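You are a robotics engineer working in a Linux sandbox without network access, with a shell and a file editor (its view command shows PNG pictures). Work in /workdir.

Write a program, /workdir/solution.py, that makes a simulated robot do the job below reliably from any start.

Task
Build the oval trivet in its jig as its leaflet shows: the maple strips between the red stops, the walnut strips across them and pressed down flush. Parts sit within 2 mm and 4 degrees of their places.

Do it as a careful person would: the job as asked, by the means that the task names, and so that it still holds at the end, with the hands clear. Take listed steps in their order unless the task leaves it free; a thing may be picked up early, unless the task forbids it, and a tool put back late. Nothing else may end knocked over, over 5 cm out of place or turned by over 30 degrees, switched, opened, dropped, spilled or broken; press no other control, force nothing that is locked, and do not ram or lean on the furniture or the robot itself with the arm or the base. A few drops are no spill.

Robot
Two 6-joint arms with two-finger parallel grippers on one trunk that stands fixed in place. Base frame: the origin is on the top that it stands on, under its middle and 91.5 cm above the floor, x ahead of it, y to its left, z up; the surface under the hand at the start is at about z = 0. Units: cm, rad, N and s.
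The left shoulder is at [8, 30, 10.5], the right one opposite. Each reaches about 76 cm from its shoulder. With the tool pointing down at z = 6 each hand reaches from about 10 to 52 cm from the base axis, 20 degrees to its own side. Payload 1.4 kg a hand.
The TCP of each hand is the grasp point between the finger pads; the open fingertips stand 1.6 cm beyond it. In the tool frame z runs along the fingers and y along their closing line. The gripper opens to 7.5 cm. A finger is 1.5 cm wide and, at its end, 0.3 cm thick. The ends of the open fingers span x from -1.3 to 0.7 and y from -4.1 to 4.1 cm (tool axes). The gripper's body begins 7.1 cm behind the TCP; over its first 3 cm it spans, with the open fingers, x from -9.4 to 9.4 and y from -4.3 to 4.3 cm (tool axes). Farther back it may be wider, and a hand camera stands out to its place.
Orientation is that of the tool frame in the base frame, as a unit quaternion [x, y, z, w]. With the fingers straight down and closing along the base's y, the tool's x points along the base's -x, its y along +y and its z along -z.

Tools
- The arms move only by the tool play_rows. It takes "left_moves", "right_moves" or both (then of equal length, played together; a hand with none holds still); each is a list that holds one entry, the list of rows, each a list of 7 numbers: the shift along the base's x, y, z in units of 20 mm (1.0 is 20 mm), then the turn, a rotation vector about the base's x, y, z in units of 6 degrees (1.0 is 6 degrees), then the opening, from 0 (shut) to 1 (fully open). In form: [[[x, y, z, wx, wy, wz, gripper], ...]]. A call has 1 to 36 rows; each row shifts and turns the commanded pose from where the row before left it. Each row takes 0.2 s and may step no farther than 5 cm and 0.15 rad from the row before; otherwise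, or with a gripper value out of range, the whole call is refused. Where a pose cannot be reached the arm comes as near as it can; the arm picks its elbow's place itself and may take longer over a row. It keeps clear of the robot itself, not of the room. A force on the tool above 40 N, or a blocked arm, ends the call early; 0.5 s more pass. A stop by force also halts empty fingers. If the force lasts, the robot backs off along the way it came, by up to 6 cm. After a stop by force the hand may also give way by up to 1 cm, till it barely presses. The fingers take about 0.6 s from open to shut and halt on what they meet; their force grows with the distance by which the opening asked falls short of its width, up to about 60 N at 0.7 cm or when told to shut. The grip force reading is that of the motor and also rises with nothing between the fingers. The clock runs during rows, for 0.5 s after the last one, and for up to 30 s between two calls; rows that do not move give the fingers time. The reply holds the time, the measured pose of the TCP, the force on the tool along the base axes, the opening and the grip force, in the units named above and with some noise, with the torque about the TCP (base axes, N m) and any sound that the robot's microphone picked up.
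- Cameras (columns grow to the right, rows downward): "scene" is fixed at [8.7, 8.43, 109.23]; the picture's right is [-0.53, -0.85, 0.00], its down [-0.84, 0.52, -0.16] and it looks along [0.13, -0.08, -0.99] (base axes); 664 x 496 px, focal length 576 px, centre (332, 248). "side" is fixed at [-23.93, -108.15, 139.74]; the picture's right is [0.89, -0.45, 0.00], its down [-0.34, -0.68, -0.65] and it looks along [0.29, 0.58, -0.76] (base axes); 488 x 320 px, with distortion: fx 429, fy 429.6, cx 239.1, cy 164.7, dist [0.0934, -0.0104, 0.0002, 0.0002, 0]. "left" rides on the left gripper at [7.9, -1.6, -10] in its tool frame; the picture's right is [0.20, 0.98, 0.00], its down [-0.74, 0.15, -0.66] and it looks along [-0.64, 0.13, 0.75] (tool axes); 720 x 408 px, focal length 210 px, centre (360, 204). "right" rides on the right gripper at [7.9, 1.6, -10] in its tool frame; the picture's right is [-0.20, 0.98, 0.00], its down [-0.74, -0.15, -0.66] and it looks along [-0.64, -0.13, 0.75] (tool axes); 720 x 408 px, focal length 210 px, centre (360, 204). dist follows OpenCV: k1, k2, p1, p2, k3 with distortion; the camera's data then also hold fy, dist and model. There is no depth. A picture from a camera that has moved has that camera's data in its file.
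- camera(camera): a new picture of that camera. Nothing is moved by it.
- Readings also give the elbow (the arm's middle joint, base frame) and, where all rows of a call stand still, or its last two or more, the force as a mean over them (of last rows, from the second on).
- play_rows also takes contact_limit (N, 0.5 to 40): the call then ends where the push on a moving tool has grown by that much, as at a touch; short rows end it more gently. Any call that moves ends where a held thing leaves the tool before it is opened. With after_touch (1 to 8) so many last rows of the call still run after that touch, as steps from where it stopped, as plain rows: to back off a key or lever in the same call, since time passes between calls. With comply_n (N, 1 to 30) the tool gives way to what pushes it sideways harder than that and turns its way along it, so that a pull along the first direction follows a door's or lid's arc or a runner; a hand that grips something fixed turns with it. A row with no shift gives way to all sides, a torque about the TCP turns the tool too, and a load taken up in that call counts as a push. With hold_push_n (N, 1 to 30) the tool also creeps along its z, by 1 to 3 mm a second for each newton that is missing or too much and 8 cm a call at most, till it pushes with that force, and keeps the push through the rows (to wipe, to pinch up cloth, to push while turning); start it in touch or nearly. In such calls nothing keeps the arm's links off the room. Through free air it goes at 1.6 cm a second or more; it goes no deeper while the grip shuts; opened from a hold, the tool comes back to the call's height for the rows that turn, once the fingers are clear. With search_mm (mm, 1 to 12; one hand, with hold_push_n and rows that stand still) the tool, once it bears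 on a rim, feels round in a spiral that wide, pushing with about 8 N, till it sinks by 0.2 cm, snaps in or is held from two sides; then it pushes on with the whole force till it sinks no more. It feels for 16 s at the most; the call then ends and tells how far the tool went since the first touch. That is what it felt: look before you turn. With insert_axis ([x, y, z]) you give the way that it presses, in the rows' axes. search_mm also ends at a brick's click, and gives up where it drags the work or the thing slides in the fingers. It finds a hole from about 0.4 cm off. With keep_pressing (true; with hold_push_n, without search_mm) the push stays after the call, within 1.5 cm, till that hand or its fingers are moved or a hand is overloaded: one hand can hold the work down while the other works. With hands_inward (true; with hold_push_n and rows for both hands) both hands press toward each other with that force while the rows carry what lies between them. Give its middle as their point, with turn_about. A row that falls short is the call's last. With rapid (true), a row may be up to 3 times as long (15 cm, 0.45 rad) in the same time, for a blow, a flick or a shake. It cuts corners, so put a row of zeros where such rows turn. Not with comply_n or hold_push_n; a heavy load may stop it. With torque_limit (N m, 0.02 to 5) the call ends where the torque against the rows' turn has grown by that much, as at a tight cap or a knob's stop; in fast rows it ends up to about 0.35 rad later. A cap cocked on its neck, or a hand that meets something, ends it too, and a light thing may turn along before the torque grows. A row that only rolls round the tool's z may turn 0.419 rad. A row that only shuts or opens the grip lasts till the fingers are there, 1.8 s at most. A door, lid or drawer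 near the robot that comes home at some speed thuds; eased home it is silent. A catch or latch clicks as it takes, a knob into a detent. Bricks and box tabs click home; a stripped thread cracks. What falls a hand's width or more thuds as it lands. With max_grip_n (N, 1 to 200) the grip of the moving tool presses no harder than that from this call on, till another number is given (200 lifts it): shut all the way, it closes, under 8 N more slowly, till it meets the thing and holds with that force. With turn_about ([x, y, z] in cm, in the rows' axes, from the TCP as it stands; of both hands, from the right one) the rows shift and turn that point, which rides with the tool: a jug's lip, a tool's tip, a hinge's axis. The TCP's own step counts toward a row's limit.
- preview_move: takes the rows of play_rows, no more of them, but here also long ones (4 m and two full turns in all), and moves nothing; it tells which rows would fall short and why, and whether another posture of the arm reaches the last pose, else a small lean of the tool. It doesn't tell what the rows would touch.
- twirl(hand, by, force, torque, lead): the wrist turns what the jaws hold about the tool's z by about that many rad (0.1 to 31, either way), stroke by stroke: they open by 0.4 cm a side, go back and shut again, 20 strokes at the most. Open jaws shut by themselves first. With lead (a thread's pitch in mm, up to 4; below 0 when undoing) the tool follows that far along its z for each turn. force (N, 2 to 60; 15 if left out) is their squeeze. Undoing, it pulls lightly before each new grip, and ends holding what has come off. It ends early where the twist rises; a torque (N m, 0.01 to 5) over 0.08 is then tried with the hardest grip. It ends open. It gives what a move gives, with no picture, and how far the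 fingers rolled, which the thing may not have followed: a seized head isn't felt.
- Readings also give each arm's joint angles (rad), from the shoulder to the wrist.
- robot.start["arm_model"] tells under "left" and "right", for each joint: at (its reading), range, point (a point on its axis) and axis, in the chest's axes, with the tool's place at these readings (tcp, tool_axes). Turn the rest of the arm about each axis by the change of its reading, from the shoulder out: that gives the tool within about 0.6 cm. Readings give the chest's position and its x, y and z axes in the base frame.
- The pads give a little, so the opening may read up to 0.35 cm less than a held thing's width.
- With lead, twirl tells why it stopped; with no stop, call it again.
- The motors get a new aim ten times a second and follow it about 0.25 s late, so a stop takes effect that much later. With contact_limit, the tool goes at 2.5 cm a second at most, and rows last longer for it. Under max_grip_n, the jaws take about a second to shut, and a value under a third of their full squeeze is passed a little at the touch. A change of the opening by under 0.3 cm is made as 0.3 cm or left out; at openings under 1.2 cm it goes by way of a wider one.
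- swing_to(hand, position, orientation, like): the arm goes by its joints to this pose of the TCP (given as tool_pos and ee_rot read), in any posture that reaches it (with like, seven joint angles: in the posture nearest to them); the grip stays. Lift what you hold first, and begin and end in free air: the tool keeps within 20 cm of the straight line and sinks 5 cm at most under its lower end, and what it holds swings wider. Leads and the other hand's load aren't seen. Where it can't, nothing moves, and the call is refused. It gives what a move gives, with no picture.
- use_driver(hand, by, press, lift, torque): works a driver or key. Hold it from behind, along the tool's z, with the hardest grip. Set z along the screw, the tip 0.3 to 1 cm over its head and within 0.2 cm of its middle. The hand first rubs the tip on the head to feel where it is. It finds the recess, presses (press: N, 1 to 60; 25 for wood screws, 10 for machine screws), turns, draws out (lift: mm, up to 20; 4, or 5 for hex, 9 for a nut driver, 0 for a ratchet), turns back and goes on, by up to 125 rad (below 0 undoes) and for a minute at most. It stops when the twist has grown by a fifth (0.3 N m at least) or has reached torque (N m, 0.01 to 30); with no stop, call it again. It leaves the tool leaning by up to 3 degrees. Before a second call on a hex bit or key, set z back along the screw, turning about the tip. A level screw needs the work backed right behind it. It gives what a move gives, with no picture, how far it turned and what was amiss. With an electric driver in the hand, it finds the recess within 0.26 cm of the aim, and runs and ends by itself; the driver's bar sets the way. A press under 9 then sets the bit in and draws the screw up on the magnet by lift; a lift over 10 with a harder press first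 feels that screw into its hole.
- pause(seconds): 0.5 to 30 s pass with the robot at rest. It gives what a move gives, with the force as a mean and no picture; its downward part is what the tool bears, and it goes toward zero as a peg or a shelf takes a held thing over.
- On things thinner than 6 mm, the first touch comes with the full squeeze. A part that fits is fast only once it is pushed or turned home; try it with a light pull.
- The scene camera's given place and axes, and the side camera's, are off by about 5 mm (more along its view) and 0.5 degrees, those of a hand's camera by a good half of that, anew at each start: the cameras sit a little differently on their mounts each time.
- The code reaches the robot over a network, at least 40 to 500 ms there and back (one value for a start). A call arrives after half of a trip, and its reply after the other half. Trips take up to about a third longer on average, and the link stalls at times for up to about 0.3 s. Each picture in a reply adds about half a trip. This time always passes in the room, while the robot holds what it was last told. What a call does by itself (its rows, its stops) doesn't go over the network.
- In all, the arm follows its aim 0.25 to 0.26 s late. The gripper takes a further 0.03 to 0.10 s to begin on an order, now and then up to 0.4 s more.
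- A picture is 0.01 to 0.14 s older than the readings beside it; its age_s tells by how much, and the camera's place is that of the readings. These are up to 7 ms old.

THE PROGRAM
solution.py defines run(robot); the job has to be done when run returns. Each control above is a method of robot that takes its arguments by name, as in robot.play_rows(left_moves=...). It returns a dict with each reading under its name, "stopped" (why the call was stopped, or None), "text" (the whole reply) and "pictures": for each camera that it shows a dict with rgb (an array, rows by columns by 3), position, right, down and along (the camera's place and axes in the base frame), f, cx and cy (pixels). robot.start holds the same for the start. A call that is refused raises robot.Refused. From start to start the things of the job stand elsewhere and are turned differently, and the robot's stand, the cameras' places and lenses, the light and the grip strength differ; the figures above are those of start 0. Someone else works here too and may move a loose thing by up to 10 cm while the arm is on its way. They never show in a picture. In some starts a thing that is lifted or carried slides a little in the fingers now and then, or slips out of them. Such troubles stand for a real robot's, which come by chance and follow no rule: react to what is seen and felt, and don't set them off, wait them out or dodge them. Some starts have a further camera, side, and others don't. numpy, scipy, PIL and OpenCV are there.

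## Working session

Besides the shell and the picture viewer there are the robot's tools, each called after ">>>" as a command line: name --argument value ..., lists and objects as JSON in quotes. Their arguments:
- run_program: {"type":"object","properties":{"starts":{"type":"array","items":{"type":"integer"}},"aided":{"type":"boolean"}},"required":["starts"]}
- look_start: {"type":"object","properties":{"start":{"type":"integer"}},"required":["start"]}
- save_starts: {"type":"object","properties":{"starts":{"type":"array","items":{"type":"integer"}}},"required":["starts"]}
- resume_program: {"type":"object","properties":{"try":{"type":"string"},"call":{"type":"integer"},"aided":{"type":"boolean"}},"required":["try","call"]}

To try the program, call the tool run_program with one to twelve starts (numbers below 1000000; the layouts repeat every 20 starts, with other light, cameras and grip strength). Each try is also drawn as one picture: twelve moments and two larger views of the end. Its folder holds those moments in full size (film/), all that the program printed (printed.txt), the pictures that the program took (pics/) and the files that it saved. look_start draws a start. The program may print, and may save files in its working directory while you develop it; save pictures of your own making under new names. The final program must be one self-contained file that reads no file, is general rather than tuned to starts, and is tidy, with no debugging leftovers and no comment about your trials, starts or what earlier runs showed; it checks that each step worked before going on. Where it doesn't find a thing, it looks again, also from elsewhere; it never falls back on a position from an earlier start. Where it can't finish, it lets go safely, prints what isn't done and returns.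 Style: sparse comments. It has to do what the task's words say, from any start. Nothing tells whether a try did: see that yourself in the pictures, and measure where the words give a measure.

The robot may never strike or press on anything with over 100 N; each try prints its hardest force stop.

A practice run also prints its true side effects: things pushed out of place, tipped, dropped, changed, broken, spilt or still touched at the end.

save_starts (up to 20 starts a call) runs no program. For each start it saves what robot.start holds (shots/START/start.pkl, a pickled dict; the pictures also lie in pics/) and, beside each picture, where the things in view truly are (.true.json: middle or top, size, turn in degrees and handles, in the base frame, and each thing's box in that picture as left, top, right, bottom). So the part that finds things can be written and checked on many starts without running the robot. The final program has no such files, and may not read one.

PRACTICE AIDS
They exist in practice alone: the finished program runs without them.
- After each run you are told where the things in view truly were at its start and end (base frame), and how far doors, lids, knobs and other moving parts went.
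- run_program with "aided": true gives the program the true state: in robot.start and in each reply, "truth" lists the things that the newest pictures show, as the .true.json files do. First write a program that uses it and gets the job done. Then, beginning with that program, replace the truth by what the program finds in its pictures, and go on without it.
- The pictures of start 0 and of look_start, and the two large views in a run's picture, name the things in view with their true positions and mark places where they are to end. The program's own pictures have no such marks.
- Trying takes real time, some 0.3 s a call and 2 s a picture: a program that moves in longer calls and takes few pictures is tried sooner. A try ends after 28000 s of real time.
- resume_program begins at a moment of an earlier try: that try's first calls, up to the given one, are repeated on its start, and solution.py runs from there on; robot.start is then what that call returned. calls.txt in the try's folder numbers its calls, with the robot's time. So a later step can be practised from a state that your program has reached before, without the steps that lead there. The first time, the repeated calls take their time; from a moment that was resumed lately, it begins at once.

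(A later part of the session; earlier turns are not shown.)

>>> run_program --starts '[620,621,622,623,624,625,626,627,628,629]' --aided false

```text
start 620: the program ran to its end; ended at 641 s after 318 calls; force stops 0; side effects: none; picture: runs/035_start620/film.png
truly, at the start (base frame, cm): short notched maple strip middle [23.8, 21.0, 2.1], turned 0.0 degrees; medium notched maple strip middle [31.7, 31.7, 2.1], turned 168.0 degrees; long notched maple strip middle [31.0, 12.2, 2.1], turned 0.0 degrees; medium notched maple strip middle [32.0, 16.6, 2.1], turned 0.0 degrees; short notched maple strip middle [36.0, 25.4, 2.1], turned 0.0 degrees; short notched walnut strip middle [23.5, -31.0, 2.1], turned 0.0 degrees; medium notched walnut strip middle [29.0, -22.2, 2.1], turned 0.0 degrees; long notched walnut strip middle [31.0, -39.8, 2.1], turned 0.0 degrees; long notched walnut strip middle [32.5, -26.6, 2.1], turned 0.0 degrees; medium notched walnut strip middle [34.0, -35.4, 2.1], turned 0.0 degrees; short notched walnut strip middle [38.0, -31.0, 2.1], turned 0.0 degrees; trivet leaflet middle [58.1, -25.0, 13.3], turned -90.0 degrees; featherboard leaflet middle [58.1, 19.0, 13.3], turned -90.0 degrees; grey kit board middle [31.0, -5.0, 0.6], turned -90.0 degrees; trivet jig middle [27.5, -5.0, 2.2], turned -90.0 degrees; ear defenders middle [53.0, -56.6, 4.1], turned -90.0 degrees
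truly, at the end (base frame, cm): short notched maple strip middle [34.3, -5.0, 3.5], turned -90.0 degrees; medium notched maple strip middle [24.1, -5.0, 3.5], turned 90.0 degrees; long notched maple strip middle [27.5, -5.0, 3.5], turned -90.0 degrees; medium notched maple strip middle [30.9, -5.0, 3.5], turned -90.0 degrees; short notched maple strip middle [20.7, -5.0, 3.5], turned -90.0 degrees; short notched walnut strip middle [27.5, 3.5, 3.5], turned 0.0 degrees; medium notched walnut strip middle [27.5, 0.1, 3.5], turned 0.0 degrees; long notched walnut strip middle [27.5, -6.7, 3.5], turned 0.0 degrees; long notched walnut strip middle [27.5, -3.3, 3.5], turned 0.0 degrees; medium notched walnut strip middle [27.5, -10.1, 3.5], turned 0.0 degrees; short notched walnut strip middle [27.5, -13.5, 3.5], turned 0.0 degrees; trivet jig middle [27.5, -5.0, 2.2], turned -90.0 degrees; grey kit board middle [31.0, -5.0, 0.6], turned -90.0 degrees; trivet leaflet middle [58.1, -25.0, 13.3], turned -90.0 degrees; featherboard leaflet middle [58.1, 19.0, 13.3], turned -90.0 degrees; ear defenders middle [53.0, -56.6, 4.1], turned -90.0 degrees
Looking again: the strip has moved

start 621: the program ran to its end; ended at 629 s after 325 calls; force stops 0; side effects: none; picture: runs/035_start621/film.png
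truly, at the start (base frame, cm): short notched maple strip middle [23.8, 21.0, 2.1], turned 0.0 degrees; medium notched maple strip middle [31.0, 29.8, 2.1], turned 0.0 degrees; long notched maple strip middle [31.0, 12.2, 2.1], turned 0.0 degrees; medium notched maple strip middle [32.0, 16.6, 2.1], turned 0.0 degrees; short notched maple strip middle [36.0, 25.4, 2.1], turned 0.0 degrees; short notched walnut strip middle [23.5, -31.0, 2.1], turned 0.0 degrees; medium notched walnut strip middle [29.0, -22.2, 2.1], turned 0.0 degrees; long notched walnut strip middle [31.1, -45.0, 0.6], turned 178.0 degrees; long notched walnut strip middle [32.5, -26.6, 2.1], turned 0.0 degrees; medium notched walnut strip middle [34.0, -35.4, 2.1], turned 0.0 degrees; short notched walnut strip middle [38.0, -31.0, 2.1], turned 0.0 degrees; trivet leaflet middle [58.1, -25.0, 13.3], turned -90.0 degrees; featherboard leaflet middle [58.1, 19.0, 13.3], turned -90.0 degrees; grey kit board middle [31.0, -5.0, 0.6], turned -90.0 degrees; trivet jig middle [27.5, -5.0, 2.2], turned -90.0 degrees; ear defenders middle [53.0, -56.6, 4.1], turned -90.0 degrees
truly, at the end (base frame, cm): short notched maple strip middle [34.3, -5.0, 3.5], turned -90.0 degrees; medium notched maple strip middle [24.1, -5.0, 3.5], turned -90.0 degrees; long notched maple strip middle [27.5, -5.0, 3.5], turned -90.0 degrees; medium notched maple strip middle [30.9, -5.0, 3.5], turned -90.0 degrees; short notched maple strip middle [20.7, -5.0, 3.5], turned -90.0 degrees; short notched walnut strip middle [27.5, 3.5, 3.5], turned 0.0 degrees; medium notched walnut strip middle [27.5, 0.1, 3.5], turned 0.0 degrees; long notched walnut strip middle [27.5, -6.7, 3.5], turned 180.0 degrees; long notched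 walnut strip middle [27.5, -3.3, 3.5], turned 0.0 degrees; medium notched walnut strip middle [27.5, -10.1, 3.5], turned 0.0 degrees; short notched walnut strip middle [27.5, -13.5, 3.5], turned 0.0 degrees; trivet jig middle [27.5, -5.0, 2.2], turned -90.0 degrees; grey kit board middle [31.0, -5.0, 0.6], turned -90.0 degrees; trivet leaflet middle [58.1, -25.0, 13.3], turned -90.0 degrees; featherboard leaflet middle [58.1, 19.0, 13.3], turned -90.0 degrees; ear defenders middle [53.0, -56.6, 4.1], turned -90.0 degrees

start 622: the program ran to its end; ended at 650 s after 327 calls; force stops 0; side effects: none; picture: runs/035_start622/film.png
truly, at the start (base frame, cm): short notched maple strip middle [28.8, 16.0, 2.1], turned 0.0 degrees; medium notched maple strip middle [36.0, 24.8, 2.1], turned 0.0 degrees; long notched maple strip middle [36.0, 7.2, 2.1], turned 0.0 degrees; medium notched maple strip middle [37.0, 11.6, 2.1], turned 0.0 degrees; short notched maple strip middle [41.0, 20.4, 2.1], turned 0.0 degrees; short notched walnut strip middle [28.5, -36.0, 2.1], turned 0.0 degrees; medium notched walnut strip middle [34.0, -27.2, 2.1], turned 0.0 degrees; long notched walnut strip middle [36.0, -44.8, 2.1], turned 0.0 degrees; long notched walnut strip middle [37.5, -31.6, 2.1], turned 0.0 degrees; medium notched walnut strip middle [39.0, -40.4, 2.1], turned 0.0 degrees; short notched walnut strip middle [43.0, -36.0, 2.1], turned 0.0 degrees; trivet leaflet middle [63.3, -30.9, 13.3], turned -92.0 degrees; grey kit board middle [36.0, -10.0, 0.6], turned -90.0 degrees; trivet jig middle [32.5, -10.0, 2.2], turned -90.0 degrees; featherboard leaflet middle [63.1, 14.0, 13.3], turned -90.0 degrees; ear defenders middle [58.0, -61.6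, 4.1], turned -90.0 degrees
truly, at the end (base frame, cm): short notched maple strip middle [39.3, -10.0, 3.5], turned -90.0 degrees; medium notched maple strip middle [29.1, -10.0, 3.5], turned -90.0 degrees; long notched maple strip middle [32.5, -10.0, 3.5], turned -90.0 degrees; medium notched maple strip middle [35.9, -10.0, 3.5], turned -90.0 degrees; short notched maple strip middle [25.7, -10.0, 3.5], turned -90.0 degrees; short notched walnut strip middle [32.5, -1.5, 3.5], turned 0.0 degrees; medium notched walnut strip middle [32.5, -4.9, 3.5], turned 0.0 degrees; long notched walnut strip middle [32.5, -11.7, 3.5], turned 0.0 degrees; long notched walnut strip middle [32.5, -8.3, 3.5], turned 0.0 degrees; medium notched walnut strip middle [32.5, -15.1, 3.5], turned 0.0 degrees; short notched walnut strip middle [32.6, -18.5, 3.5], turned 0.0 degrees; trivet jig middle [32.5, -10.0, 2.2], turned -90.0 degrees; grey kit board middle [36.0, -10.0, 0.6], turned -90.0 degrees; trivet leaflet middle [63.3, -30.9, 13.3], turned -92.0 degrees; featherboard leaflet middle [63.1, 14.0, 13.3], turned -90.0 degrees; ear defenders middle [58.0, -61.6, 4.1], turned -90.0 degrees

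start 623: the program ran to its end; ended at 713 s after 345 calls; force stops 0; side effects: none; picture: runs/035_start623/film.png
truly, at the start (base frame, cm): short notched maple strip middle [23.8, 21.0, 2.1], turned 0.0 degrees; medium notched maple strip middle [31.0, 29.8, 2.1], turned 0.0 degrees; long notched maple strip middle [31.0, 12.2, 2.1], turned 0.0 degrees; medium notched maple strip middle [32.0, 16.6, 2.1], turned 0.0 degrees; short notched maple strip middle [36.0, 25.4, 2.1], turned 0.0 degrees; short notched walnut strip middle [23.5, -31.0, 2.1], turned 0.0 degrees; medium notched walnut strip middle [29.0, -22.2, 2.1], turned 0.0 degrees; long notched walnut strip middle [31.0, -39.8, 2.1], turned 0.0 degrees; long notched walnut strip middle [32.5, -26.6, 2.1], turned 0.0 degrees; medium notched walnut strip middle [32.0, -34.0, 2.1], turned -179.0 degrees; short notched walnut strip middle [38.0, -31.0, 2.1], turned 0.0 degrees; trivet leaflet middle [58.2, -25.3, 13.3], turned -91.0 degrees; featherboard leaflet middle [58.1, 19.0, 13.3], turned -90.0 degrees; grey kit board middle [31.0, -5.0, 0.6], turned -90.0 degrees; trivet jig middle [27.5, -5.0, 2.2], turned -90.0 degrees; ear defenders middle [53.0, -56.6, 4.1], turned -90.0 degrees
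truly, at the end (base frame, cm): short notched maple strip middle [34.3, -5.0, 3.5], turned -90.0 degrees; medium notched maple strip middle [24.1, -5.0, 3.5], turned -90.0 degrees; long notched maple strip middle [27.5, -5.0, 3.5], turned -90.0 degrees; medium notched maple strip middle [30.9, -5.0, 3.5], turned -90.0 degrees; short notched maple strip middle [20.7, -5.0, 3.5], turned -90.0 degrees; short notched walnut strip middle [27.5, 3.5, 3.5], turned 0.0 degrees; medium notched walnut strip middle [27.5, 0.1, 3.5], turned 0.0 degrees; long notched walnut strip middle [27.5, -6.7, 3.5], turned 0.0 degrees; long notched walnut strip middle [27.5, -3.3, 3.5], turned 0.0 degrees; medium notched walnut strip middle [27.5, -10.1, 3.5], turned 180.0 degrees; short notched walnut strip middle [27.5, -13.5, 3.5], turned 0.0 degrees; trivet jig middle [27.5, -5.0, 2.2], turned -90.0 degrees; grey kit board middle [31.0, -5.0, 0.6], turned -90.0 degrees; trivet leaflet middle [58.2, -25.3, 13.3], turned -91.0 degrees; featherboard leaflet middle [58.1, 19.0, 13.3], turned -90.0 degrees; ear defenders middle [53.0, -56.6, 4.1], turned -90.0 degrees
Looking again: stopped in row 8 (right hand): the held thing left the tool; the commanded pose is now the measured one

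start 624: the program ran to its end; ended at 548 s after 294 calls; force stops 0; side effects: none; picture: runs/035_start624/film.png
truly, at the start (base frame, cm): short notched maple strip middle [23.8, 16.0, 2.1], turned 0.0 degrees; medium notched maple strip middle [31.0, 24.8, 2.1], turned 0.0 degrees; long notched maple strip middle [31.0, 7.2, 2.1], turned 0.0 degrees; medium notched maple strip middle [32.0, 11.6, 2.1], turned 0.0 degrees; short notched maple strip middle [36.0, 20.4, 2.1], turned 0.0 degrees; short notched walnut strip middle [23.5, -36.0, 2.1], turned 0.0 degrees; medium notched walnut strip middle [29.0, -27.2, 2.1], turned 0.0 degrees; long notched walnut strip middle [31.0, -44.8, 2.1], turned 0.0 degrees; long notched walnut strip middle [32.5, -31.6, 2.1], turned 0.0 degrees; medium notched walnut strip middle [34.0, -40.4, 2.1], turned 0.0 degrees; short notched walnut strip middle [38.0, -36.0, 2.1], turned 0.0 degrees; trivet leaflet middle [58.1, -30.0, 13.3], turned -90.0 degrees; featherboard leaflet middle [58.1, 14.0, 13.3], turned -90.0 degrees; grey kit board middle [31.0, -10.0, 0.6], turned -90.0 degrees; trivet jig middle [27.5, -10.0, 2.2], turned -90.0 degrees; ear defenders middle [53.0, -61.6, 4.1], turned -90.0 degrees
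truly, at the end (base frame, cm): short notched maple strip middle [34.3, -10.0, 3.5], turned -90.0 degrees; medium notched maple strip middle [24.1, -10.0, 3.5], turned -90.0 degrees; long notched maple strip middle [27.5, -10.0, 3.5], turned -90.0 degrees; medium notched maple strip middle [30.9, -10.0, 3.5], turned -90.0 degrees; short notched maple strip middle [20.7, -10.0, 3.5], turned -90.0 degrees; short notched walnut strip middle [27.5, -1.5, 3.5], turned 0.0 degrees; medium notched walnut strip middle [27.5, -4.9, 3.5], turned 0.0 degrees; long notched walnut strip middle [27.5, -11.7, 3.5], turned 0.0 degrees; long notched walnut strip middle [27.5, -8.3, 3.5], turned 0.0 degrees; medium notched walnut strip middle [27.5, -15.1, 3.5], turned 0.0 degrees; short notched walnut strip middle [27.5, -18.5, 3.5], turned 0.0 degrees; trivet jig middle [27.5, -10.0, 2.2], turned -90.0 degrees; grey kit board middle [31.0, -10.0, 0.6], turned -90.0 degrees; trivet leaflet middle [58.1, -30.0, 13.3], turned -90.0 degrees; featherboard leaflet middle [58.1, 14.0, 13.3], turned -90.0 degrees; ear defenders middle [53.0, -61.6, 4.1], turned -90.0 degrees

start 625: the program ran to its end; ended at 725 s after 326 calls; force stops 0; side effects: none; picture: runs/035_start625/film.png
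truly, at the start (base frame, cm): short notched maple strip middle [28.8, 31.0, 2.1], turned 0.0 degrees; medium notched maple strip middle [33.0, 41.2, 2.1], turned 7.0 degrees; long notched maple strip middle [36.0, 22.2, 2.1], turned 0.0 degrees; medium notched maple strip middle [37.0, 26.6, 2.1], turned 0.0 degrees; short notched maple strip middle [41.0, 35.4, 2.1], turned 0.0 degrees; short notched walnut strip middle [28.5, -21.0, 2.1], turned 0.0 degrees; medium notched walnut strip middle [34.0, -12.2, 2.1], turned 0.0 degrees; long notched walnut strip middle [36.0, -29.8, 2.1], turned 0.0 degrees; long notched walnut strip middle [35.7, -16.0, 2.1], turned 176.0 degrees; medium notched walnut strip middle [39.0, -25.4, 2.1], turned 0.0 degrees; short notched walnut strip middle [43.0, -21.0, 2.1], turned 0.0 degrees; featherboard leaflet middle [63.1, 29.0, 13.3], turned -90.0 degrees; ear defenders middle [58.0, -46.6, 4.1], turned -90.0 degrees; trivet leaflet middle [63.1, -15.0, 13.3], turned -90.0 degrees; grey kit board middle [36.0, 5.0, 0.6], turned -90.0 degrees; trivet jig middle [32.5, 5.0, 2.2], turned -90.0 degrees
truly, at the end (base frame, cm): short notched maple strip middle [39.3, 5.0, 3.5], turned -90.0 degrees; medium notched maple strip middle [29.1, 5.0, 3.5], turned -90.0 degrees; long notched maple strip middle [32.5, 5.0, 3.5], turned -90.0 degrees; medium notched maple strip middle [35.9, 5.0, 3.5], turned -90.0 degrees; short notched maple strip middle [25.7, 5.0, 3.5], turned -90.0 degrees; short notched walnut strip middle [32.5, 13.5, 3.5], turned 0.0 degrees; medium notched walnut strip middle [32.5, 10.1, 3.5], turned 0.0 degrees; long notched walnut strip middle [32.5, 3.3, 3.5], turned 0.0 degrees; long notched walnut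 strip middle [32.5, 6.7, 3.5], turned -180.0 degrees; medium notched walnut strip middle [32.5, -0.1, 3.5], turned 0.0 degrees; short notched walnut strip middle [32.6, -3.5, 3.5], turned 0.0 degrees; trivet jig middle [32.5, 5.0, 2.2], turned -90.0 degrees; grey kit board middle [36.0, 5.0, 0.6], turned -90.0 degrees; steel bench weight middle [32.0, -59.1, 10.1], turned -90.0 degrees; ear defenders middle [58.0, -46.6, 4.1], turned -90.0 degrees; dowel box lid middle [32.0, -59.1, 6.8], turned -96.0 degrees

start 626: the program ran to its end; ended at 629 s after 296 calls; force stops 0; side effects: none; picture: runs/035_start626/film.png
truly, at the start (base frame, cm): short notched maple strip middle [28.8, 26.0, 2.1], turned 0.0 degrees; medium notched maple strip middle [36.0, 34.8, 2.1], turned 0.0 degrees; long notched maple strip middle [36.0, 17.2, 2.1], turned 0.0 degrees; medium notched maple strip middle [37.0, 21.6, 2.1], turned 0.0 degrees; short notched maple strip middle [41.0, 30.4, 2.1], turned 0.0 degrees; short notched walnut strip middle [28.5, -26.0, 2.1], turned 0.0 degrees; medium notched walnut strip middle [34.0, -17.2, 2.1], turned 0.0 degrees; long notched walnut strip middle [34.8, -37.2, 2.1], turned -171.0 degrees; long notched walnut strip middle [37.5, -21.6, 2.1], turned 0.0 degrees; medium notched walnut strip middle [39.0, -30.4, 2.1], turned 0.0 degrees; short notched walnut strip middle [43.0, -26.0, 2.1], turned 0.0 degrees; featherboard leaflet middle [63.1, 24.0, 13.3], turned -90.0 degrees; trivet leaflet middle [63.1, -20.0, 13.3], turned -90.0 degrees; ear defenders middle [58.0, -51.6, 4.1], turned -90.0 degrees; grey kit board middle [36.0, 0.0, 0.6], turned -90.0 degrees; trivet jig middle [32.5, 0.0, 2.2],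 turned -90.0 degrees
truly, at the end (base frame, cm): short notched maple strip middle [39.3, 0.0, 3.5], turned -90.0 degrees; medium notched maple strip middle [29.1, 0.0, 3.5], turned -90.0 degrees; long notched maple strip middle [32.5, 0.0, 3.5], turned -90.0 degrees; medium notched maple strip middle [35.9, 0.0, 3.5], turned -90.0 degrees; short notched maple strip middle [25.7, 0.0, 3.5], turned -90.0 degrees; short notched walnut strip middle [32.5, 8.5, 3.5], turned 0.0 degrees; medium notched walnut strip middle [32.5, 5.1, 3.5], turned 0.0 degrees; long notched walnut strip middle [32.5, -1.7, 3.5], turned -180.0 degrees; long notched walnut strip middle [32.5, 1.7, 3.5], turned 0.0 degrees; medium notched walnut strip middle [32.5, -5.1, 3.5], turned 0.0 degrees; short notched walnut strip middle [32.5, -8.5, 3.5], turned 0.0 degrees; trivet jig middle [32.5, 0.0, 2.2], turned -90.0 degrees; grey kit board middle [36.0, 0.0, 0.6], turned -90.0 degrees; featherboard leaflet middle [63.1, 24.0, 13.3], turned -90.0 degrees; trivet leaflet middle [63.1, -20.0, 13.3], turned -90.0 degrees; ear defenders middle [58.0, -51.6, 4.1], turned -90.0 degrees

start 627: the program ran to its end; ended at 547 s after 292 calls; force stops 0; side effects: none; picture: runs/035_start627/film.png
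truly, at the start (base frame, cm): short notched maple strip middle [23.8, 21.0, 2.1], turned 0.0 degrees; medium notched maple strip middle [32.3, 31.1, 2.1], turned 12.0 degrees; long notched maple strip middle [31.0, 12.2, 2.1], turned 0.0 degrees; medium notched maple strip middle [32.0, 16.6, 2.1], turned 0.0 degrees; short notched maple strip middle [36.0, 25.4, 2.1], turned 0.0 degrees; short notched walnut strip middle [23.5, -31.0, 2.1], turned 0.0 degrees; medium notched walnut strip middle [29.0, -22.2, 2.1], turned 0.0 degrees; long notched walnut strip middle [31.0, -39.8, 2.1], turned 0.0 degrees; long notched walnut strip middle [32.5, -26.6, 2.1], turned 0.0 degrees; medium notched walnut strip middle [34.0, -35.4, 2.1], turned 0.0 degrees; short notched walnut strip middle [38.0, -31.0, 2.1], turned 0.0 degrees; trivet leaflet middle [58.4, -25.4, 13.3], turned -90.0 degrees; featherboard leaflet middle [58.1, 19.0, 13.3], turned -90.0 degrees; grey kit board middle [31.0, -5.0, 0.6], turned -90.0 degrees; trivet jig middle [27.5, -5.0, 2.2], turned -90.0 degrees; ear defenders middle [53.0, -56.6, 4.1], turned -90.0 degrees
truly, at the end (base frame, cm): short notched maple strip middle [34.3, -5.0, 3.5], turned -90.0 degrees; medium notched maple strip middle [24.1, -5.0, 3.5], turned -90.0 degrees; long notched maple strip middle [27.5, -5.0, 3.5], turned -90.0 degrees; medium notched maple strip middle [30.9, -5.0, 3.5], turned -90.0 degrees; short notched maple strip middle [20.7, -5.0, 3.5], turned -90.0 degrees; short notched walnut strip middle [27.5, 3.5, 3.5], turned 0.0 degrees; medium notched walnut strip middle [27.5, 0.1, 3.5], turned 0.0 degrees; long notched walnut strip middle [27.5, -6.7, 3.5], turned 0.0 degrees; long notched walnut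 strip middle [27.5, -3.3, 3.5], turned 0.0 degrees; medium notched walnut strip middle [27.5, -10.1, 3.5], turned 0.0 degrees; short notched walnut strip middle [27.5, -13.5, 3.5], turned 0.0 degrees; trivet jig middle [27.5, -5.0, 2.2], turned -90.0 degrees; grey kit board middle [31.0, -5.0, 0.6], turned -90.0 degrees; trivet leaflet middle [58.4, -25.4, 13.3], turned -90.0 degrees; featherboard leaflet middle [58.1, 19.0, 13.3], turned -90.0 degrees; ear defenders middle [53.0, -56.6, 4.1], turned -90.0 degrees

start 628: the program ran to its end; ended at 712 s after 354 calls; force stops 0; side effects: none; picture: runs/035_start628/film.png
truly, at the start (base frame, cm): short notched maple strip middle [23.8, 21.0, 2.1], turned 0.0 degrees; medium notched maple strip middle [31.0, 29.8, 2.1], turned 0.0 degrees; long notched maple strip middle [31.0, 12.2, 2.1], turned 0.0 degrees; medium notched maple strip middle [32.0, 16.6, 2.1], turned 0.0 degrees; short notched maple strip middle [36.0, 25.4, 2.1], turned 0.0 degrees; short notched walnut strip middle [23.5, -31.0, 2.1], turned 0.0 degrees; medium notched walnut strip middle [29.0, -22.2, 2.1], turned 0.0 degrees; long notched walnut strip middle [29.6, -42.0, 2.1], turned -167.0 degrees; long notched walnut strip middle [32.5, -26.6, 2.1], turned 0.0 degrees; medium notched walnut strip middle [34.0, -35.4, 2.1], turned 0.0 degrees; short notched walnut strip middle [38.0, -31.0, 2.1], turned 0.0 degrees; trivet leaflet middle [58.1, -25.0, 13.3], turned -90.0 degrees; featherboard leaflet middle [58.1, 19.0, 13.3], turned -90.0 degrees; grey kit board middle [31.0, -5.0, 0.6], turned -90.0 degrees; trivet jig middle [27.5, -5.0, 2.2], turned -90.0 degrees; ear defenders middle [53.0, -56.6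, 4.1], turned -90.0 degrees
truly, at the end (base frame, cm): short notched maple strip middle [34.3, -5.0, 3.5], turned -90.0 degrees; medium notched maple strip middle [24.1, -5.0, 3.5], turned -90.0 degrees; long notched maple strip middle [27.5, -5.0, 3.5], turned -90.0 degrees; medium notched maple strip middle [30.9, -5.0, 3.5], turned -90.0 degrees; short notched maple strip middle [20.7, -5.0, 3.5], turned -90.0 degrees; short notched walnut strip middle [27.5, 3.5, 3.5], turned 0.0 degrees; medium notched walnut strip middle [27.5, 0.1, 3.5], turned 0.0 degrees; long notched walnut strip middle [27.5, -6.7, 3.5], turned 180.0 degrees; long notched walnut strip middle [27.5, -3.3, 3.5], turned 0.0 degrees; medium notched walnut strip middle [27.5, -10.1, 3.5], turned 0.0 degrees; short notched walnut strip middle [27.6, -13.5, 3.5], turned 0.0 degrees; trivet jig middle [27.5, -5.0, 2.2], turned -90.0 degrees; trivet leaflet middle [58.1, -25.0, 13.3], turned -90.0 degrees; grey kit board middle [31.0, -5.0, 0.6], turned -90.0 degrees; featherboard leaflet middle [58.1, 19.0, 13.3], turned -90.0 degrees; ear defenders middle [53.0, -56.6, 4.1], turned -90.0 degrees
Looking again: stopped in row 16 (left hand): the held thing left the tool; the commanded pose is now the measured one
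Looking again: stopped in row 10 (left hand): the held thing left the tool; the commanded pose is now the measured one

start 629: the program ran to its end; ended at 656 s after 341 calls; force stops 0; side effects: none; picture: runs/035_start629/film.png
truly, at the start (base frame, cm): short notched maple strip middle [23.8, 21.0, 2.1], turned 0.0 degrees; medium notched maple strip middle [31.0, 29.8, 2.1], turned 0.0 degrees; long notched maple strip middle [31.0, 12.2, 2.1], turned 0.0 degrees; medium notched maple strip middle [33.1, 16.7, 2.1], turned -9.0 degrees; short notched maple strip middle [36.0, 25.4, 2.1], turned 0.0 degrees; short notched walnut strip middle [23.5, -31.0, 2.1], turned 0.0 degrees; medium notched walnut strip middle [29.0, -22.2, 2.1], turned 0.0 degrees; long notched walnut strip middle [31.0, -39.8, 2.1], turned 0.0 degrees; long notched walnut strip middle [32.5, -26.6, 2.1], turned 0.0 degrees; medium notched walnut strip middle [34.0, -35.4, 2.1], turned 0.0 degrees; short notched walnut strip middle [38.0, -31.0, 2.1], turned 0.0 degrees; trivet leaflet middle [58.1, -26.8, 13.3], turned -89.0 degrees; featherboard leaflet middle [58.1, 19.0, 13.3], turned -90.0 degrees; grey kit board middle [31.0, -5.0, 0.6], turned -90.0 degrees; trivet jig middle [27.5, -5.0, 2.2], turned -90.0 degrees; ear defenders middle [53.0, -56.6, 4.1], turned -90.0 degrees
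truly, at the end (base frame, cm): short notched maple strip middle [34.3, -5.0, 3.5], turned -90.0 degrees; medium notched maple strip middle [24.1, -5.0, 3.5], turned -90.0 degrees; long notched maple strip middle [27.5, -5.0, 3.5], turned -90.0 degrees; medium notched maple strip middle [30.9, -5.0, 3.5], turned -90.0 degrees; short notched maple strip middle [20.7, -5.0, 3.5], turned -90.0 degrees; short notched walnut strip middle [27.5, 3.5, 3.5], turned 0.0 degrees; medium notched walnut strip middle [27.5, 0.1, 3.5], turned 0.0 degrees; long notched walnut strip middle [27.5, -6.7, 3.5], turned 0.0 degrees; long notched walnut strip middle [27.5, -3.3, 3.5], turned 0.0 degrees; medium notched walnut strip middle [27.5, -10.1, 3.5], turned 0.0 degrees; short notched walnut strip middle [27.5, -13.5, 3.5], turned 1.0 degrees; trivet jig middle [27.5, -5.0, 2.2], turned -90.0 degrees; grey kit board middle [31.0, -5.0, 0.6], turned -90.0 degrees; trivet leaflet middle [58.1, -26.8, 13.3], turned -89.0 degrees; featherboard leaflet middle [58.1, 19.0, 13.3], turned -90.0 degrees; ear defenders middle [53.0, -56.6, 4.1], turned -90.0 degrees
Looking again: the strip has moved
```

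>>> run_program --starts '[630,631,632,633,634,635,636,637,638,639]' --aided false

```text
start 630: the program ran to its end; ended at 769 s after 327 calls; force stops 0; side effects: none; picture: runs/036_start630/film.png
truly, at the start (base frame, cm): short notched maple strip middle [23.8, 16.0, 2.1], turned 0.0 degrees; medium notched maple strip middle [31.0, 24.8, 2.1], turned 0.0 degrees; long notched maple strip middle [31.0, 7.2, 2.1], turned 0.0 degrees; medium notched maple strip middle [32.0, 11.6, 2.1], turned 0.0 degrees; short notched maple strip middle [36.0, 20.4, 2.1], turned 0.0 degrees; short notched walnut strip middle [23.5, -36.0, 2.1], turned 0.0 degrees; medium notched walnut strip middle [29.0, -27.2, 2.1], turned 0.0 degrees; long notched walnut strip middle [31.0, -44.8, 2.1], turned 0.0 degrees; long notched walnut strip middle [32.5, -31.6, 2.1], turned 0.0 degrees; medium notched walnut strip middle [34.0, -40.4, 2.1], turned 0.0 degrees; short notched walnut strip middle [38.0, -36.0, 2.1], turned 0.0 degrees; trivet leaflet middle [57.8, -31.7, 13.3], turned -90.0 degrees; featherboard leaflet middle [58.1, 14.0, 13.3], turned -90.0 degrees; grey kit board middle [31.0, -10.0, 0.6], turned -90.0 degrees; trivet jig middle [27.5, -10.0, 2.2], turned -90.0 degrees; ear defenders middle [53.0, -61.6, 4.1], turned -90.0 degrees
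truly, at the end (base frame, cm): short notched maple strip middle [34.3, -10.0, 3.5], turned -90.0 degrees; medium notched maple strip middle [24.1, -10.0, 3.5], turned -90.0 degrees; long notched maple strip middle [27.5, -10.0, 3.5], turned -90.0 degrees; medium notched maple strip middle [30.9, -10.0, 3.5], turned -90.0 degrees; short notched maple strip middle [20.7, -10.0, 3.5], turned -90.0 degrees; short notched walnut strip middle [27.5, -1.5, 3.5], turned 0.0 degrees; medium notched walnut strip middle [27.5, -4.9, 3.5], turned 0.0 degrees; long notched walnut strip middle [27.5, -11.7, 3.5], turned 0.0 degrees; long notched walnut strip middle [27.5, -8.3, 3.5], turned 0.0 degrees; medium notched walnut strip middle [27.5, -15.1, 3.5], turned 0.0 degrees; short notched walnut strip middle [27.5, -18.5, 3.5], turned 0.0 degrees; trivet jig middle [27.5, -10.0, 2.2], turned -90.0 degrees; grey kit board middle [31.0, -10.0, 0.6], turned -90.0 degrees; trivet leaflet middle [57.8, -31.7, 13.3], turned -90.0 degrees; featherboard leaflet middle [58.1, 14.0, 13.3], turned -90.0 degrees; ear defenders middle [53.0, -61.6, 4.1], turned -90.0 degrees

start 631: the program ran to its end; ended at 703 s after 316 calls; force stops 0; side effects: none; picture: runs/036_start631/film.png
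truly, at the start (base frame, cm): short notched maple strip middle [23.8, 21.0, 2.1], turned 0.0 degrees; medium notched maple strip middle [31.0, 29.8, 2.1], turned 0.0 degrees; long notched maple strip middle [31.0, 12.2, 2.1], turned 0.0 degrees; medium notched maple strip middle [32.0, 16.6, 2.1], turned 0.0 degrees; short notched maple strip middle [36.0, 25.4, 2.1], turned 0.0 degrees; short notched walnut strip middle [23.5, -31.0, 2.1], turned 0.0 degrees; medium notched walnut strip middle [29.0, -22.2, 2.1], turned 0.0 degrees; long notched walnut strip middle [31.5, -44.4, 1.9], turned -29.0 degrees; long notched walnut strip middle [32.5, -26.6, 2.1], turned 0.0 degrees; medium notched walnut strip middle [34.0, -35.4, 2.1], turned 0.0 degrees; short notched walnut strip middle [38.0, -31.0, 2.1], turned 0.0 degrees; trivet leaflet middle [58.4, -27.0, 13.3], turned -91.0 degrees; featherboard leaflet middle [58.1, 19.0, 13.3], turned -90.0 degrees; grey kit board middle [31.0, -5.0, 0.6], turned -90.0 degrees; trivet jig middle [27.5, -5.0, 2.2], turned -90.0 degrees; ear defenders middle [53.0, -56.6, 4.1], turned -90.0 degrees
truly, at the end (base frame, cm): short notched maple strip middle [34.3, -5.0, 3.5], turned -90.0 degrees; medium notched maple strip middle [24.1, -5.0, 3.5], turned -90.0 degrees; long notched maple strip middle [27.5, -5.0, 3.5], turned -90.0 degrees; medium notched maple strip middle [30.9, -5.0, 3.5], turned -90.0 degrees; short notched maple strip middle [20.7, -5.0, 3.5], turned -90.0 degrees; short notched walnut strip middle [27.5, 3.5, 3.5], turned 0.0 degrees; medium notched walnut strip middle [27.5, 0.1, 3.5], turned 0.0 degrees; long notched walnut strip middle [27.5, -6.7, 3.5], turned 0.0 degrees; long notched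 walnut strip middle [27.5, -3.3, 3.5], turned 0.0 degrees; medium notched walnut strip middle [27.5, -10.1, 3.5], turned 0.0 degrees; short notched walnut strip middle [27.5, -13.4, 3.5], turned 0.0 degrees; trivet jig middle [27.5, -5.0, 2.2], turned -90.0 degrees; grey kit board middle [31.0, -5.0, 0.6], turned -90.0 degrees; trivet leaflet middle [58.4, -27.0, 13.3], turned -91.0 degrees; featherboard leaflet middle [58.1, 19.0, 13.3], turned -90.0 degrees; ear defenders middle [53.0, -56.6, 4.1], turned -90.0 degrees

start 632: the program ran to its end; ended at 722 s after 345 calls; force stops 0; side effects: none; picture: runs/036_start632/film.png
truly, at the start (base frame, cm): short notched maple strip middle [28.8, 26.0, 2.1], turned 0.0 degrees; medium notched maple strip middle [36.0, 34.8, 2.1], turned 0.0 degrees; long notched maple strip middle [36.0, 17.2, 2.1], turned 0.0 degrees; medium notched maple strip middle [37.0, 21.6, 2.1], turned 0.0 degrees; short notched maple strip middle [41.0, 30.4, 2.1], turned 0.0 degrees; short notched walnut strip middle [28.5, -26.0, 2.1], turned 0.0 degrees; medium notched walnut strip middle [34.0, -17.2, 2.1], turned 0.0 degrees; long notched walnut strip middle [34.4, -39.9, 0.6], turned 178.0 degrees; long notched walnut strip middle [37.5, -21.6, 2.1], turned 0.0 degrees; medium notched walnut strip middle [39.0, -30.4, 2.1], turned 0.0 degrees; short notched walnut strip middle [43.0, -26.0, 2.1], turned 0.0 degrees; featherboard leaflet middle [63.1, 24.0, 13.3], turned -90.0 degrees; trivet leaflet middle [63.0, -20.9, 13.3], turned -90.0 degrees; ear defenders middle [58.0, -51.6, 4.1], turned -90.0 degrees; grey kit board middle [36.0, 0.0, 0.6], turned -90.0 degrees; trivet jig middle [32.5,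 0.0, 2.2], turned -90.0 degrees
truly, at the end (base frame, cm): short notched maple strip middle [39.3, 0.0, 3.5], turned -90.0 degrees; medium notched maple strip middle [29.1, 0.0, 3.5], turned -90.0 degrees; long notched maple strip middle [32.5, 0.0, 3.5], turned -90.0 degrees; medium notched maple strip middle [35.9, 0.0, 3.5], turned -90.0 degrees; short notched maple strip middle [25.7, 0.0, 3.5], turned -90.0 degrees; short notched walnut strip middle [32.5, 8.5, 3.5], turned 0.0 degrees; medium notched walnut strip middle [32.5, 5.1, 3.5], turned 0.0 degrees; long notched walnut strip middle [32.5, -1.7, 3.5], turned 0.0 degrees; long notched walnut strip middle [32.5, 1.7, 3.5], turned 0.0 degrees; medium notched walnut strip middle [32.5, -5.1, 3.5], turned 0.0 degrees; short notched walnut strip middle [32.5, -8.5, 3.5], turned 0.0 degrees; trivet jig middle [32.5, 0.0, 2.2], turned -90.0 degrees; grey kit board middle [36.0, 0.0, 0.6], turned -90.0 degrees; featherboard leaflet middle [63.1, 24.0, 13.3], turned -90.0 degrees; trivet leaflet middle [63.0, -20.9, 13.3], turned -90.0 degrees; ear defenders middle [58.0, -51.6, 4.1], turned -90.0 degrees
truly, parts that move: fixings box latch turns from 0 (shut) to 100 (open) degrees: 0 at the start, 0 to 0 on the way, 0 at the end

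start 633: the program ran to its end; ended at 685 s after 342 calls; force stops 0; side effects: none; picture: runs/036_start633/film.png
truly, at the start (base frame, cm): short notched maple strip middle [27.4, 25.5, 2.1], turned 0.0 degrees; medium notched maple strip middle [36.0, 34.8, 2.1], turned 0.0 degrees; long notched maple strip middle [36.0, 17.2, 2.1], turned 0.0 degrees; medium notched maple strip middle [37.0, 21.6, 2.1], turned 0.0 degrees; short notched maple strip middle [41.0, 30.4, 2.1], turned 0.0 degrees; short notched walnut strip middle [28.5, -26.0, 2.1], turned 0.0 degrees; medium notched walnut strip middle [34.0, -17.2, 2.1], turned 0.0 degrees; long notched walnut strip middle [36.0, -34.8, 2.1], turned 0.0 degrees; long notched walnut strip middle [37.5, -21.6, 2.1], turned 0.0 degrees; medium notched walnut strip middle [39.0, -30.4, 2.1], turned 0.0 degrees; short notched walnut strip middle [43.0, -26.0, 2.1], turned 0.0 degrees; featherboard leaflet middle [63.1, 24.0, 13.3], turned -90.0 degrees; trivet leaflet middle [63.4, -20.2, 13.3], turned -92.0 degrees; ear defenders middle [58.0, -51.6, 4.1], turned -90.0 degrees; grey kit board middle [36.0, 0.0, 0.6], turned -90.0 degrees; trivet jig middle [32.5, 0.0, 2.2], turned -90.0 degrees
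truly, at the end (base frame, cm): short notched maple strip middle [39.3, 0.0, 3.5], turned -90.0 degrees; medium notched maple strip middle [29.1, 0.0, 3.5], turned -90.0 degrees; long notched maple strip middle [32.5, 0.0, 3.5], turned -90.0 degrees; medium notched maple strip middle [35.9, 0.0, 3.5], turned -90.0 degrees; short notched maple strip middle [25.7, 0.0, 3.5], turned -90.0 degrees; short notched walnut strip middle [32.5, 8.5, 3.5], turned 1.0 degrees; medium notched walnut strip middle [32.5, 5.1, 3.5], turned 0.0 degrees; long notched walnut strip middle [32.5, -1.7, 3.5], turned 0.0 degrees; long notched walnut strip middle [32.5, 1.7, 3.5], turned 0.0 degrees; medium notched walnut strip middle [32.5, -5.1, 3.5], turned 0.0 degrees; short notched walnut strip middle [32.5, -8.5, 3.5], turned 0.0 degrees; trivet jig middle [32.5, 0.0, 2.2], turned -90.0 degrees; grey kit board middle [36.0, 0.0, 0.6], turned -90.0 degrees; featherboard leaflet middle [63.1, 24.0, 13.3], turned -90.0 degrees; steel bench weight middle [32.0, -64.1, 10.1], turned -90.0 degrees; ear defenders middle [58.0, -51.6, 4.1], turned -90.0 degrees
Looking again: the strip is not where it was seen

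start 634: the program ran to its end; ended at 670 s after 316 calls; force stops 0; side effects: none; picture: runs/036_start634/film.png
truly, at the start (base frame, cm): short notched maple strip middle [28.8, 21.0, 2.1], turned 0.0 degrees; medium notched maple strip middle [36.0, 29.8, 2.1], turned 0.0 degrees; long notched maple strip middle [36.0, 12.2, 2.1], turned 0.0 degrees; medium notched maple strip middle [37.0, 16.6, 2.1], turned 0.0 degrees; short notched maple strip middle [41.0, 25.4, 2.1], turned 0.0 degrees; short notched walnut strip middle [28.5, -31.0, 2.1], turned 0.0 degrees; medium notched walnut strip middle [34.0, -22.2, 2.1], turned 0.0 degrees; long notched walnut strip middle [36.0, -39.8, 2.1], turned 0.0 degrees; long notched walnut strip middle [37.5, -26.6, 2.1], turned 0.0 degrees; medium notched walnut strip middle [39.0, -35.4, 2.1], turned 0.0 degrees; short notched walnut strip middle [43.0, -31.0, 2.1], turned 0.0 degrees; trivet leaflet middle [63.1, -25.0, 13.3], turned -90.0 degrees; featherboard leaflet middle [63.1, 19.0, 13.3], turned -90.0 degrees; grey kit board middle [36.0, -5.0, 0.6], turned -90.0 degrees; trivet jig middle [32.5, -5.0, 2.2], turned -90.0 degrees; ear defenders middle [58.0, -56.6, 4.1], turned -90.0 degrees
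truly, at the end (base frame, cm): short notched maple strip middle [39.3, -5.0, 3.5], turned -90.0 degrees; medium notched maple strip middle [29.1, -5.0, 3.5], turned -90.0 degrees; long notched maple strip middle [32.5, -5.0, 3.5], turned -90.0 degrees; medium notched maple strip middle [35.9, -5.0, 3.5], turned -90.0 degrees; short notched maple strip middle [25.7, -5.0, 3.5], turned -90.0 degrees; short notched walnut strip middle [32.5, 3.5, 3.5], turned 0.0 degrees; medium notched walnut strip middle [32.5, 0.1, 3.5], turned 0.0 degrees; long notched walnut strip middle [32.5, -6.7, 3.5], turned 0.0 degrees; long notched walnut strip middle [32.5, -3.3, 3.5], turned 0.0 degrees; medium notched walnut strip middle [32.5, -10.1, 3.5], turned 0.0 degrees; short notched walnut strip middle [32.5, -13.5, 3.5], turned 0.0 degrees; trivet jig middle [32.5, -5.0, 2.2], turned -90.0 degrees; grey kit board middle [36.0, -5.0, 0.6], turned -90.0 degrees; trivet leaflet middle [63.1, -25.0, 13.3], turned -90.0 degrees; featherboard leaflet middle [63.1, 19.0, 13.3], turned -90.0 degrees; ear defenders middle [58.0, -56.6, 4.1], turned -90.0 degrees

start 635: the program ran to its end; ended at 702 s after 300 calls; force stops 0; side effects: none; picture: runs/036_start635/film.png
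truly, at the start (base frame, cm): short notched maple strip middle [23.8, 21.0, 2.1], turned 0.0 degrees; medium notched maple strip middle [31.0, 29.8, 2.1], turned 0.0 degrees; long notched maple strip middle [31.0, 12.2, 2.1], turned 0.0 degrees; medium notched maple strip middle [32.0, 16.6, 2.1], turned 0.0 degrees; short notched maple strip middle [36.0, 25.4, 2.1], turned 0.0 degrees; short notched walnut strip middle [23.5, -31.0, 2.1], turned 0.0 degrees; medium notched walnut strip middle [29.0, -22.2, 2.1], turned 0.0 degrees; long notched walnut strip middle [31.0, -39.8, 2.1], turned 0.0 degrees; long notched walnut strip middle [32.5, -26.6, 2.1], turned 0.0 degrees; medium notched walnut strip middle [34.0, -35.4, 2.1], turned 0.0 degrees; short notched walnut strip middle [38.0, -31.0, 2.1], turned 0.0 degrees; trivet leaflet middle [58.1, -25.0, 13.3], turned -90.0 degrees; featherboard leaflet middle [58.1, 19.0, 13.3], turned -90.0 degrees; grey kit board middle [31.0, -5.0, 0.6], turned -90.0 degrees; trivet jig middle [27.5, -5.0, 2.2], turned -90.0 degrees; ear defenders middle [53.0, -56.6, 4.1], turned -90.0 degrees
truly, at the end (base frame, cm): short notched maple strip middle [34.3, -5.0, 3.5], turned -90.0 degrees; medium notched maple strip middle [24.1, -5.0, 3.5], turned -90.0 degrees; long notched maple strip middle [27.5, -5.0, 3.5], turned -90.0 degrees; medium notched maple strip middle [30.9, -5.0, 3.5], turned -90.0 degrees; short notched maple strip middle [20.7, -5.0, 3.5], turned -90.0 degrees; short notched walnut strip middle [27.5, 3.5, 3.5], turned 0.0 degrees; medium notched walnut strip middle [27.5, 0.1, 3.5], turned 0.0 degrees; long notched walnut strip middle [27.5, -6.7, 3.5], turned 0.0 degrees; long notched walnut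 strip middle [27.5, -3.3, 3.5], turned 0.0 degrees; medium notched walnut strip middle [27.5, -10.1, 3.5], turned 0.0 degrees; short notched walnut strip middle [27.5, -13.5, 3.5], turned 0.0 degrees; trivet jig middle [27.5, -5.0, 2.2], turned -90.0 degrees; trivet leaflet middle [58.1, -25.0, 13.3], turned -90.0 degrees; grey kit board middle [31.0, -5.0, 0.6], turned -90.0 degrees; featherboard leaflet middle [58.1, 19.0, 13.3], turned -90.0 degrees; ear defenders middle [53.0, -56.6, 4.1], turned -90.0 degrees

start 636: the program ran to its end; ended at 664 s after 308 calls; force stops 0; side effects: none; picture: runs/036_start636/film.png
truly, at the start (base frame, cm): short notched maple strip middle [28.8, 21.0, 2.1], turned 0.0 degrees; medium notched maple strip middle [36.0, 29.8, 2.1], turned 0.0 degrees; long notched maple strip middle [36.0, 12.2, 2.1], turned 0.0 degrees; medium notched maple strip middle [37.0, 16.6, 2.1], turned 0.0 degrees; short notched maple strip middle [41.0, 25.4, 2.1], turned 0.0 degrees; short notched walnut strip middle [28.5, -31.0, 2.1], turned 0.0 degrees; medium notched walnut strip middle [34.0, -22.2, 2.1], turned 0.0 degrees; long notched walnut strip middle [36.0, -39.8, 2.1], turned 0.0 degrees; long notched walnut strip middle [37.5, -26.6, 2.1], turned 0.0 degrees; medium notched walnut strip middle [39.0, -35.4, 2.1], turned 0.0 degrees; short notched walnut strip middle [43.0, -31.0, 2.1], turned 0.0 degrees; trivet leaflet middle [63.1, -25.0, 13.3], turned -90.0 degrees; featherboard leaflet middle [63.1, 19.0, 13.3], turned -90.0 degrees; grey kit board middle [36.0, -5.0, 0.6], turned -90.0 degrees; trivet jig middle [32.5, -5.0, 2.2], turned -90.0 degrees; ear defenders middle [58.0, -56.6, 4.1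], turned -90.0 degrees
truly, at the end (base frame, cm): short notched maple strip middle [39.3, -5.0, 3.5], turned -90.0 degrees; medium notched maple strip middle [29.1, -5.0, 3.5], turned -90.0 degrees; long notched maple strip middle [32.5, -5.0, 3.5], turned -90.0 degrees; medium notched maple strip middle [35.9, -5.0, 3.5], turned -90.0 degrees; short notched maple strip middle [25.7, -5.0, 3.5], turned -90.0 degrees; short notched walnut strip middle [32.5, 3.5, 3.5], turned 0.0 degrees; medium notched walnut strip middle [32.5, 0.1, 3.5], turned 0.0 degrees; long notched walnut strip middle [32.5, -6.7, 3.5], turned 0.0 degrees; long notched walnut strip middle [32.5, -3.3, 3.5], turned 0.0 degrees; medium notched walnut strip middle [32.5, -10.1, 3.5], turned 0.0 degrees; short notched walnut strip middle [32.5, -13.5, 3.5], turned 0.0 degrees; trivet jig middle [32.5, -5.0, 2.2], turned -90.0 degrees; grey kit board middle [36.0, -5.0, 0.6], turned -90.0 degrees; trivet leaflet middle [63.1, -25.0, 13.3], turned -90.0 degrees; featherboard leaflet middle [63.1, 19.0, 13.3], turned -90.0 degrees; ear defenders middle [58.0, -56.6, 4.1], turned -90.0 degrees

start 637: the program ran to its end; ended at 604 s after 312 calls; force stops 0; side effects: none; picture: runs/036_start637/film.png
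truly, at the start (base frame, cm): short notched maple strip middle [23.8, 21.0, 2.1], turned 0.0 degrees; medium notched maple strip middle [31.0, 29.8, 2.1], turned 0.0 degrees; long notched maple strip middle [31.0, 12.2, 2.1], turned 0.0 degrees; medium notched maple strip middle [32.0, 16.6, 2.1], turned 0.0 degrees; short notched maple strip middle [36.0, 25.4, 2.1], turned 0.0 degrees; short notched walnut strip middle [23.5, -31.0, 2.1], turned 0.0 degrees; medium notched walnut strip middle [29.0, -22.2, 2.1], turned 0.0 degrees; long notched walnut strip middle [31.0, -39.8, 2.1], turned 0.0 degrees; long notched walnut strip middle [32.5, -26.6, 2.1], turned 0.0 degrees; medium notched walnut strip middle [34.0, -35.4, 2.1], turned 0.0 degrees; short notched walnut strip middle [38.0, -31.0, 2.1], turned 0.0 degrees; trivet leaflet middle [58.1, -25.0, 13.3], turned -90.0 degrees; featherboard leaflet middle [58.1, 19.0, 13.3], turned -90.0 degrees; grey kit board middle [31.0, -5.0, 0.6], turned -90.0 degrees; trivet jig middle [27.5, -5.0, 2.2], turned -90.0 degrees; ear defenders middle [53.0, -56.6, 4.1], turned -90.0 degrees
truly, at the end (base frame, cm): short notched maple strip middle [34.3, -5.0, 3.5], turned -90.0 degrees; medium notched maple strip middle [24.1, -5.0, 3.5], turned -90.0 degrees; long notched maple strip middle [27.5, -5.0, 3.5], turned -90.0 degrees; medium notched maple strip middle [30.9, -5.0, 3.5], turned -90.0 degrees; short notched maple strip middle [20.7, -5.0, 3.5], turned -90.0 degrees; short notched walnut strip middle [27.5, 3.5, 3.5], turned 0.0 degrees; medium notched walnut strip middle [27.5, 0.1, 3.5], turned 0.0 degrees; long notched walnut strip middle [27.5, -6.7, 3.5], turned 0.0 degrees; long notched walnut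 strip middle [27.5, -3.3, 3.5], turned 0.0 degrees; medium notched walnut strip middle [27.5, -10.1, 3.5], turned 0.0 degrees; short notched walnut strip middle [27.5, -13.5, 3.5], turned 0.0 degrees; trivet jig middle [27.5, -5.0, 2.2], turned -90.0 degrees; trivet leaflet middle [58.1, -25.0, 13.3], turned -90.0 degrees; grey kit board middle [31.0, -5.0, 0.6], turned -90.0 degrees; featherboard leaflet middle [58.1, 19.0, 13.3], turned -90.0 degrees; ear defenders middle [53.0, -56.6, 4.1], turned -90.0 degrees

start 638: the program ran to its end; ended at 687 s after 332 calls; force stops 0; side effects: none; picture: runs/036_start638/film.png
truly, at the start (base frame, cm): short notched maple strip middle [23.8, 21.0, 2.1], turned 0.0 degrees; medium notched maple strip middle [31.0, 29.8, 2.1], turned 0.0 degrees; long notched maple strip middle [31.0, 12.2, 2.1], turned 0.0 degrees; medium notched maple strip middle [32.0, 16.6, 2.1], turned 0.0 degrees; short notched maple strip middle [36.0, 25.4, 2.1], turned 0.0 degrees; short notched walnut strip middle [23.5, -31.0, 2.1], turned 0.0 degrees; medium notched walnut strip middle [29.0, -22.2, 2.1], turned 0.0 degrees; long notched walnut strip middle [31.0, -39.8, 2.1], turned 0.0 degrees; long notched walnut strip middle [32.5, -26.6, 2.1], turned 0.0 degrees; medium notched walnut strip middle [34.0, -35.4, 2.1], turned 0.0 degrees; short notched walnut strip middle [38.0, -31.0, 2.1], turned 0.0 degrees; trivet leaflet middle [58.1, -25.0, 13.3], turned -90.0 degrees; featherboard leaflet middle [58.1, 19.0, 13.3], turned -90.0 degrees; grey kit board middle [31.0, -5.0, 0.6], turned -90.0 degrees; trivet jig middle [27.5, -5.0, 2.2], turned -90.0 degrees; ear defenders middle [53.0, -56.6, 4.1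], turned -90.0 degrees
truly, at the end (base frame, cm): short notched maple strip middle [34.3, -5.0, 3.5], turned -90.0 degrees; medium notched maple strip middle [24.1, -5.0, 3.5], turned -90.0 degrees; long notched maple strip middle [27.5, -5.0, 3.5], turned -90.0 degrees; medium notched maple strip middle [30.9, -5.0, 3.5], turned -90.0 degrees; short notched maple strip middle [20.7, -5.0, 3.5], turned -90.0 degrees; short notched walnut strip middle [27.5, 3.5, 3.5], turned 0.0 degrees; medium notched walnut strip middle [27.5, 0.1, 3.5], turned 0.0 degrees; long notched walnut strip middle [27.5, -6.7, 3.5], turned 0.0 degrees; long notched walnut strip middle [27.5, -3.3, 3.5], turned 0.0 degrees; medium notched walnut strip middle [27.5, -10.1, 3.5], turned 0.0 degrees; short notched walnut strip middle [27.5, -13.5, 3.5], turned 0.0 degrees; trivet jig middle [27.5, -5.0, 2.2], turned -90.0 degrees; grey kit board middle [31.0, -5.0, 0.6], turned -90.0 degrees; trivet leaflet middle [58.1, -25.0, 13.3], turned -90.0 degrees; featherboard leaflet middle [58.1, 19.0, 13.3], turned -90.0 degrees; ear defenders middle [53.0, -56.6, 4.1], turned -90.0 degrees
Looking again: the strip has moved

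start 639: the program ran to its end; ended at 627 s after 323 calls; force stops 0; side effects: none; picture: runs/036_start639/film.png
truly, at the start (base frame, cm): short notched maple strip middle [23.8, 21.0, 2.1], turned 0.0 degrees; medium notched maple strip middle [31.0, 29.8, 2.1], turned 0.0 degrees; long notched maple strip middle [31.0, 12.2, 2.1], turned 0.0 degrees; medium notched maple strip middle [32.0, 16.6, 2.1], turned 0.0 degrees; short notched maple strip middle [36.0, 25.4, 2.1], turned 0.0 degrees; short notched walnut strip middle [23.5, -31.0, 2.1], turned 0.0 degrees; medium notched walnut strip middle [29.0, -22.2, 2.1], turned 0.0 degrees; long notched walnut strip middle [31.0, -39.8, 2.1], turned 0.0 degrees; long notched walnut strip middle [32.5, -26.6, 2.1], turned 0.0 degrees; medium notched walnut strip middle [34.0, -35.4, 2.1], turned 0.0 degrees; short notched walnut strip middle [38.0, -31.0, 2.1], turned 0.0 degrees; trivet leaflet middle [58.1, -25.0, 13.3], turned -90.0 degrees; featherboard leaflet middle [58.1, 19.0, 13.3], turned -90.0 degrees; grey kit board middle [31.0, -5.0, 0.6], turned -90.0 degrees; trivet jig middle [27.5, -5.0, 2.2], turned -90.0 degrees; ear defenders middle [53.0, -56.6, 4.1], turned -90.0 degrees
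truly, at the end (base frame, cm): short notched maple strip middle [34.3, -5.0, 3.5], turned -90.0 degrees; medium notched maple strip middle [24.1, -5.0, 3.5], turned -90.0 degrees; long notched maple strip middle [27.5, -5.0, 3.5], turned -90.0 degrees; medium notched maple strip middle [30.9, -5.0, 3.5], turned -90.0 degrees; short notched maple strip middle [20.7, -5.0, 3.5], turned -90.0 degrees; short notched walnut strip middle [27.5, 3.5, 3.5], turned 0.0 degrees; medium notched walnut strip middle [27.5, 0.1, 3.5], turned 0.0 degrees; long notched walnut strip middle [27.5, -6.7, 3.5], turned 0.0 degrees; long notched walnut strip middle [27.5, -3.3, 3.5], turned 0.0 degrees; medium notched walnut strip middle [27.5, -10.1, 3.5], turned 0.0 degrees; short notched walnut strip middle [27.6, -13.5, 3.5], turned 0.0 degrees; trivet leaflet middle [58.1, -25.0, 13.3], turned -90.0 degrees; trivet jig middle [27.5, -5.0, 2.2], turned -90.0 degrees; featherboard leaflet middle [58.1, 19.0, 13.3], turned -90.0 degrees; grey kit board middle [31.0, -5.0, 0.6], turned -90.0 degrees; ear defenders middle [53.0, -56.6, 4.1], turned -90.0 degrees
```

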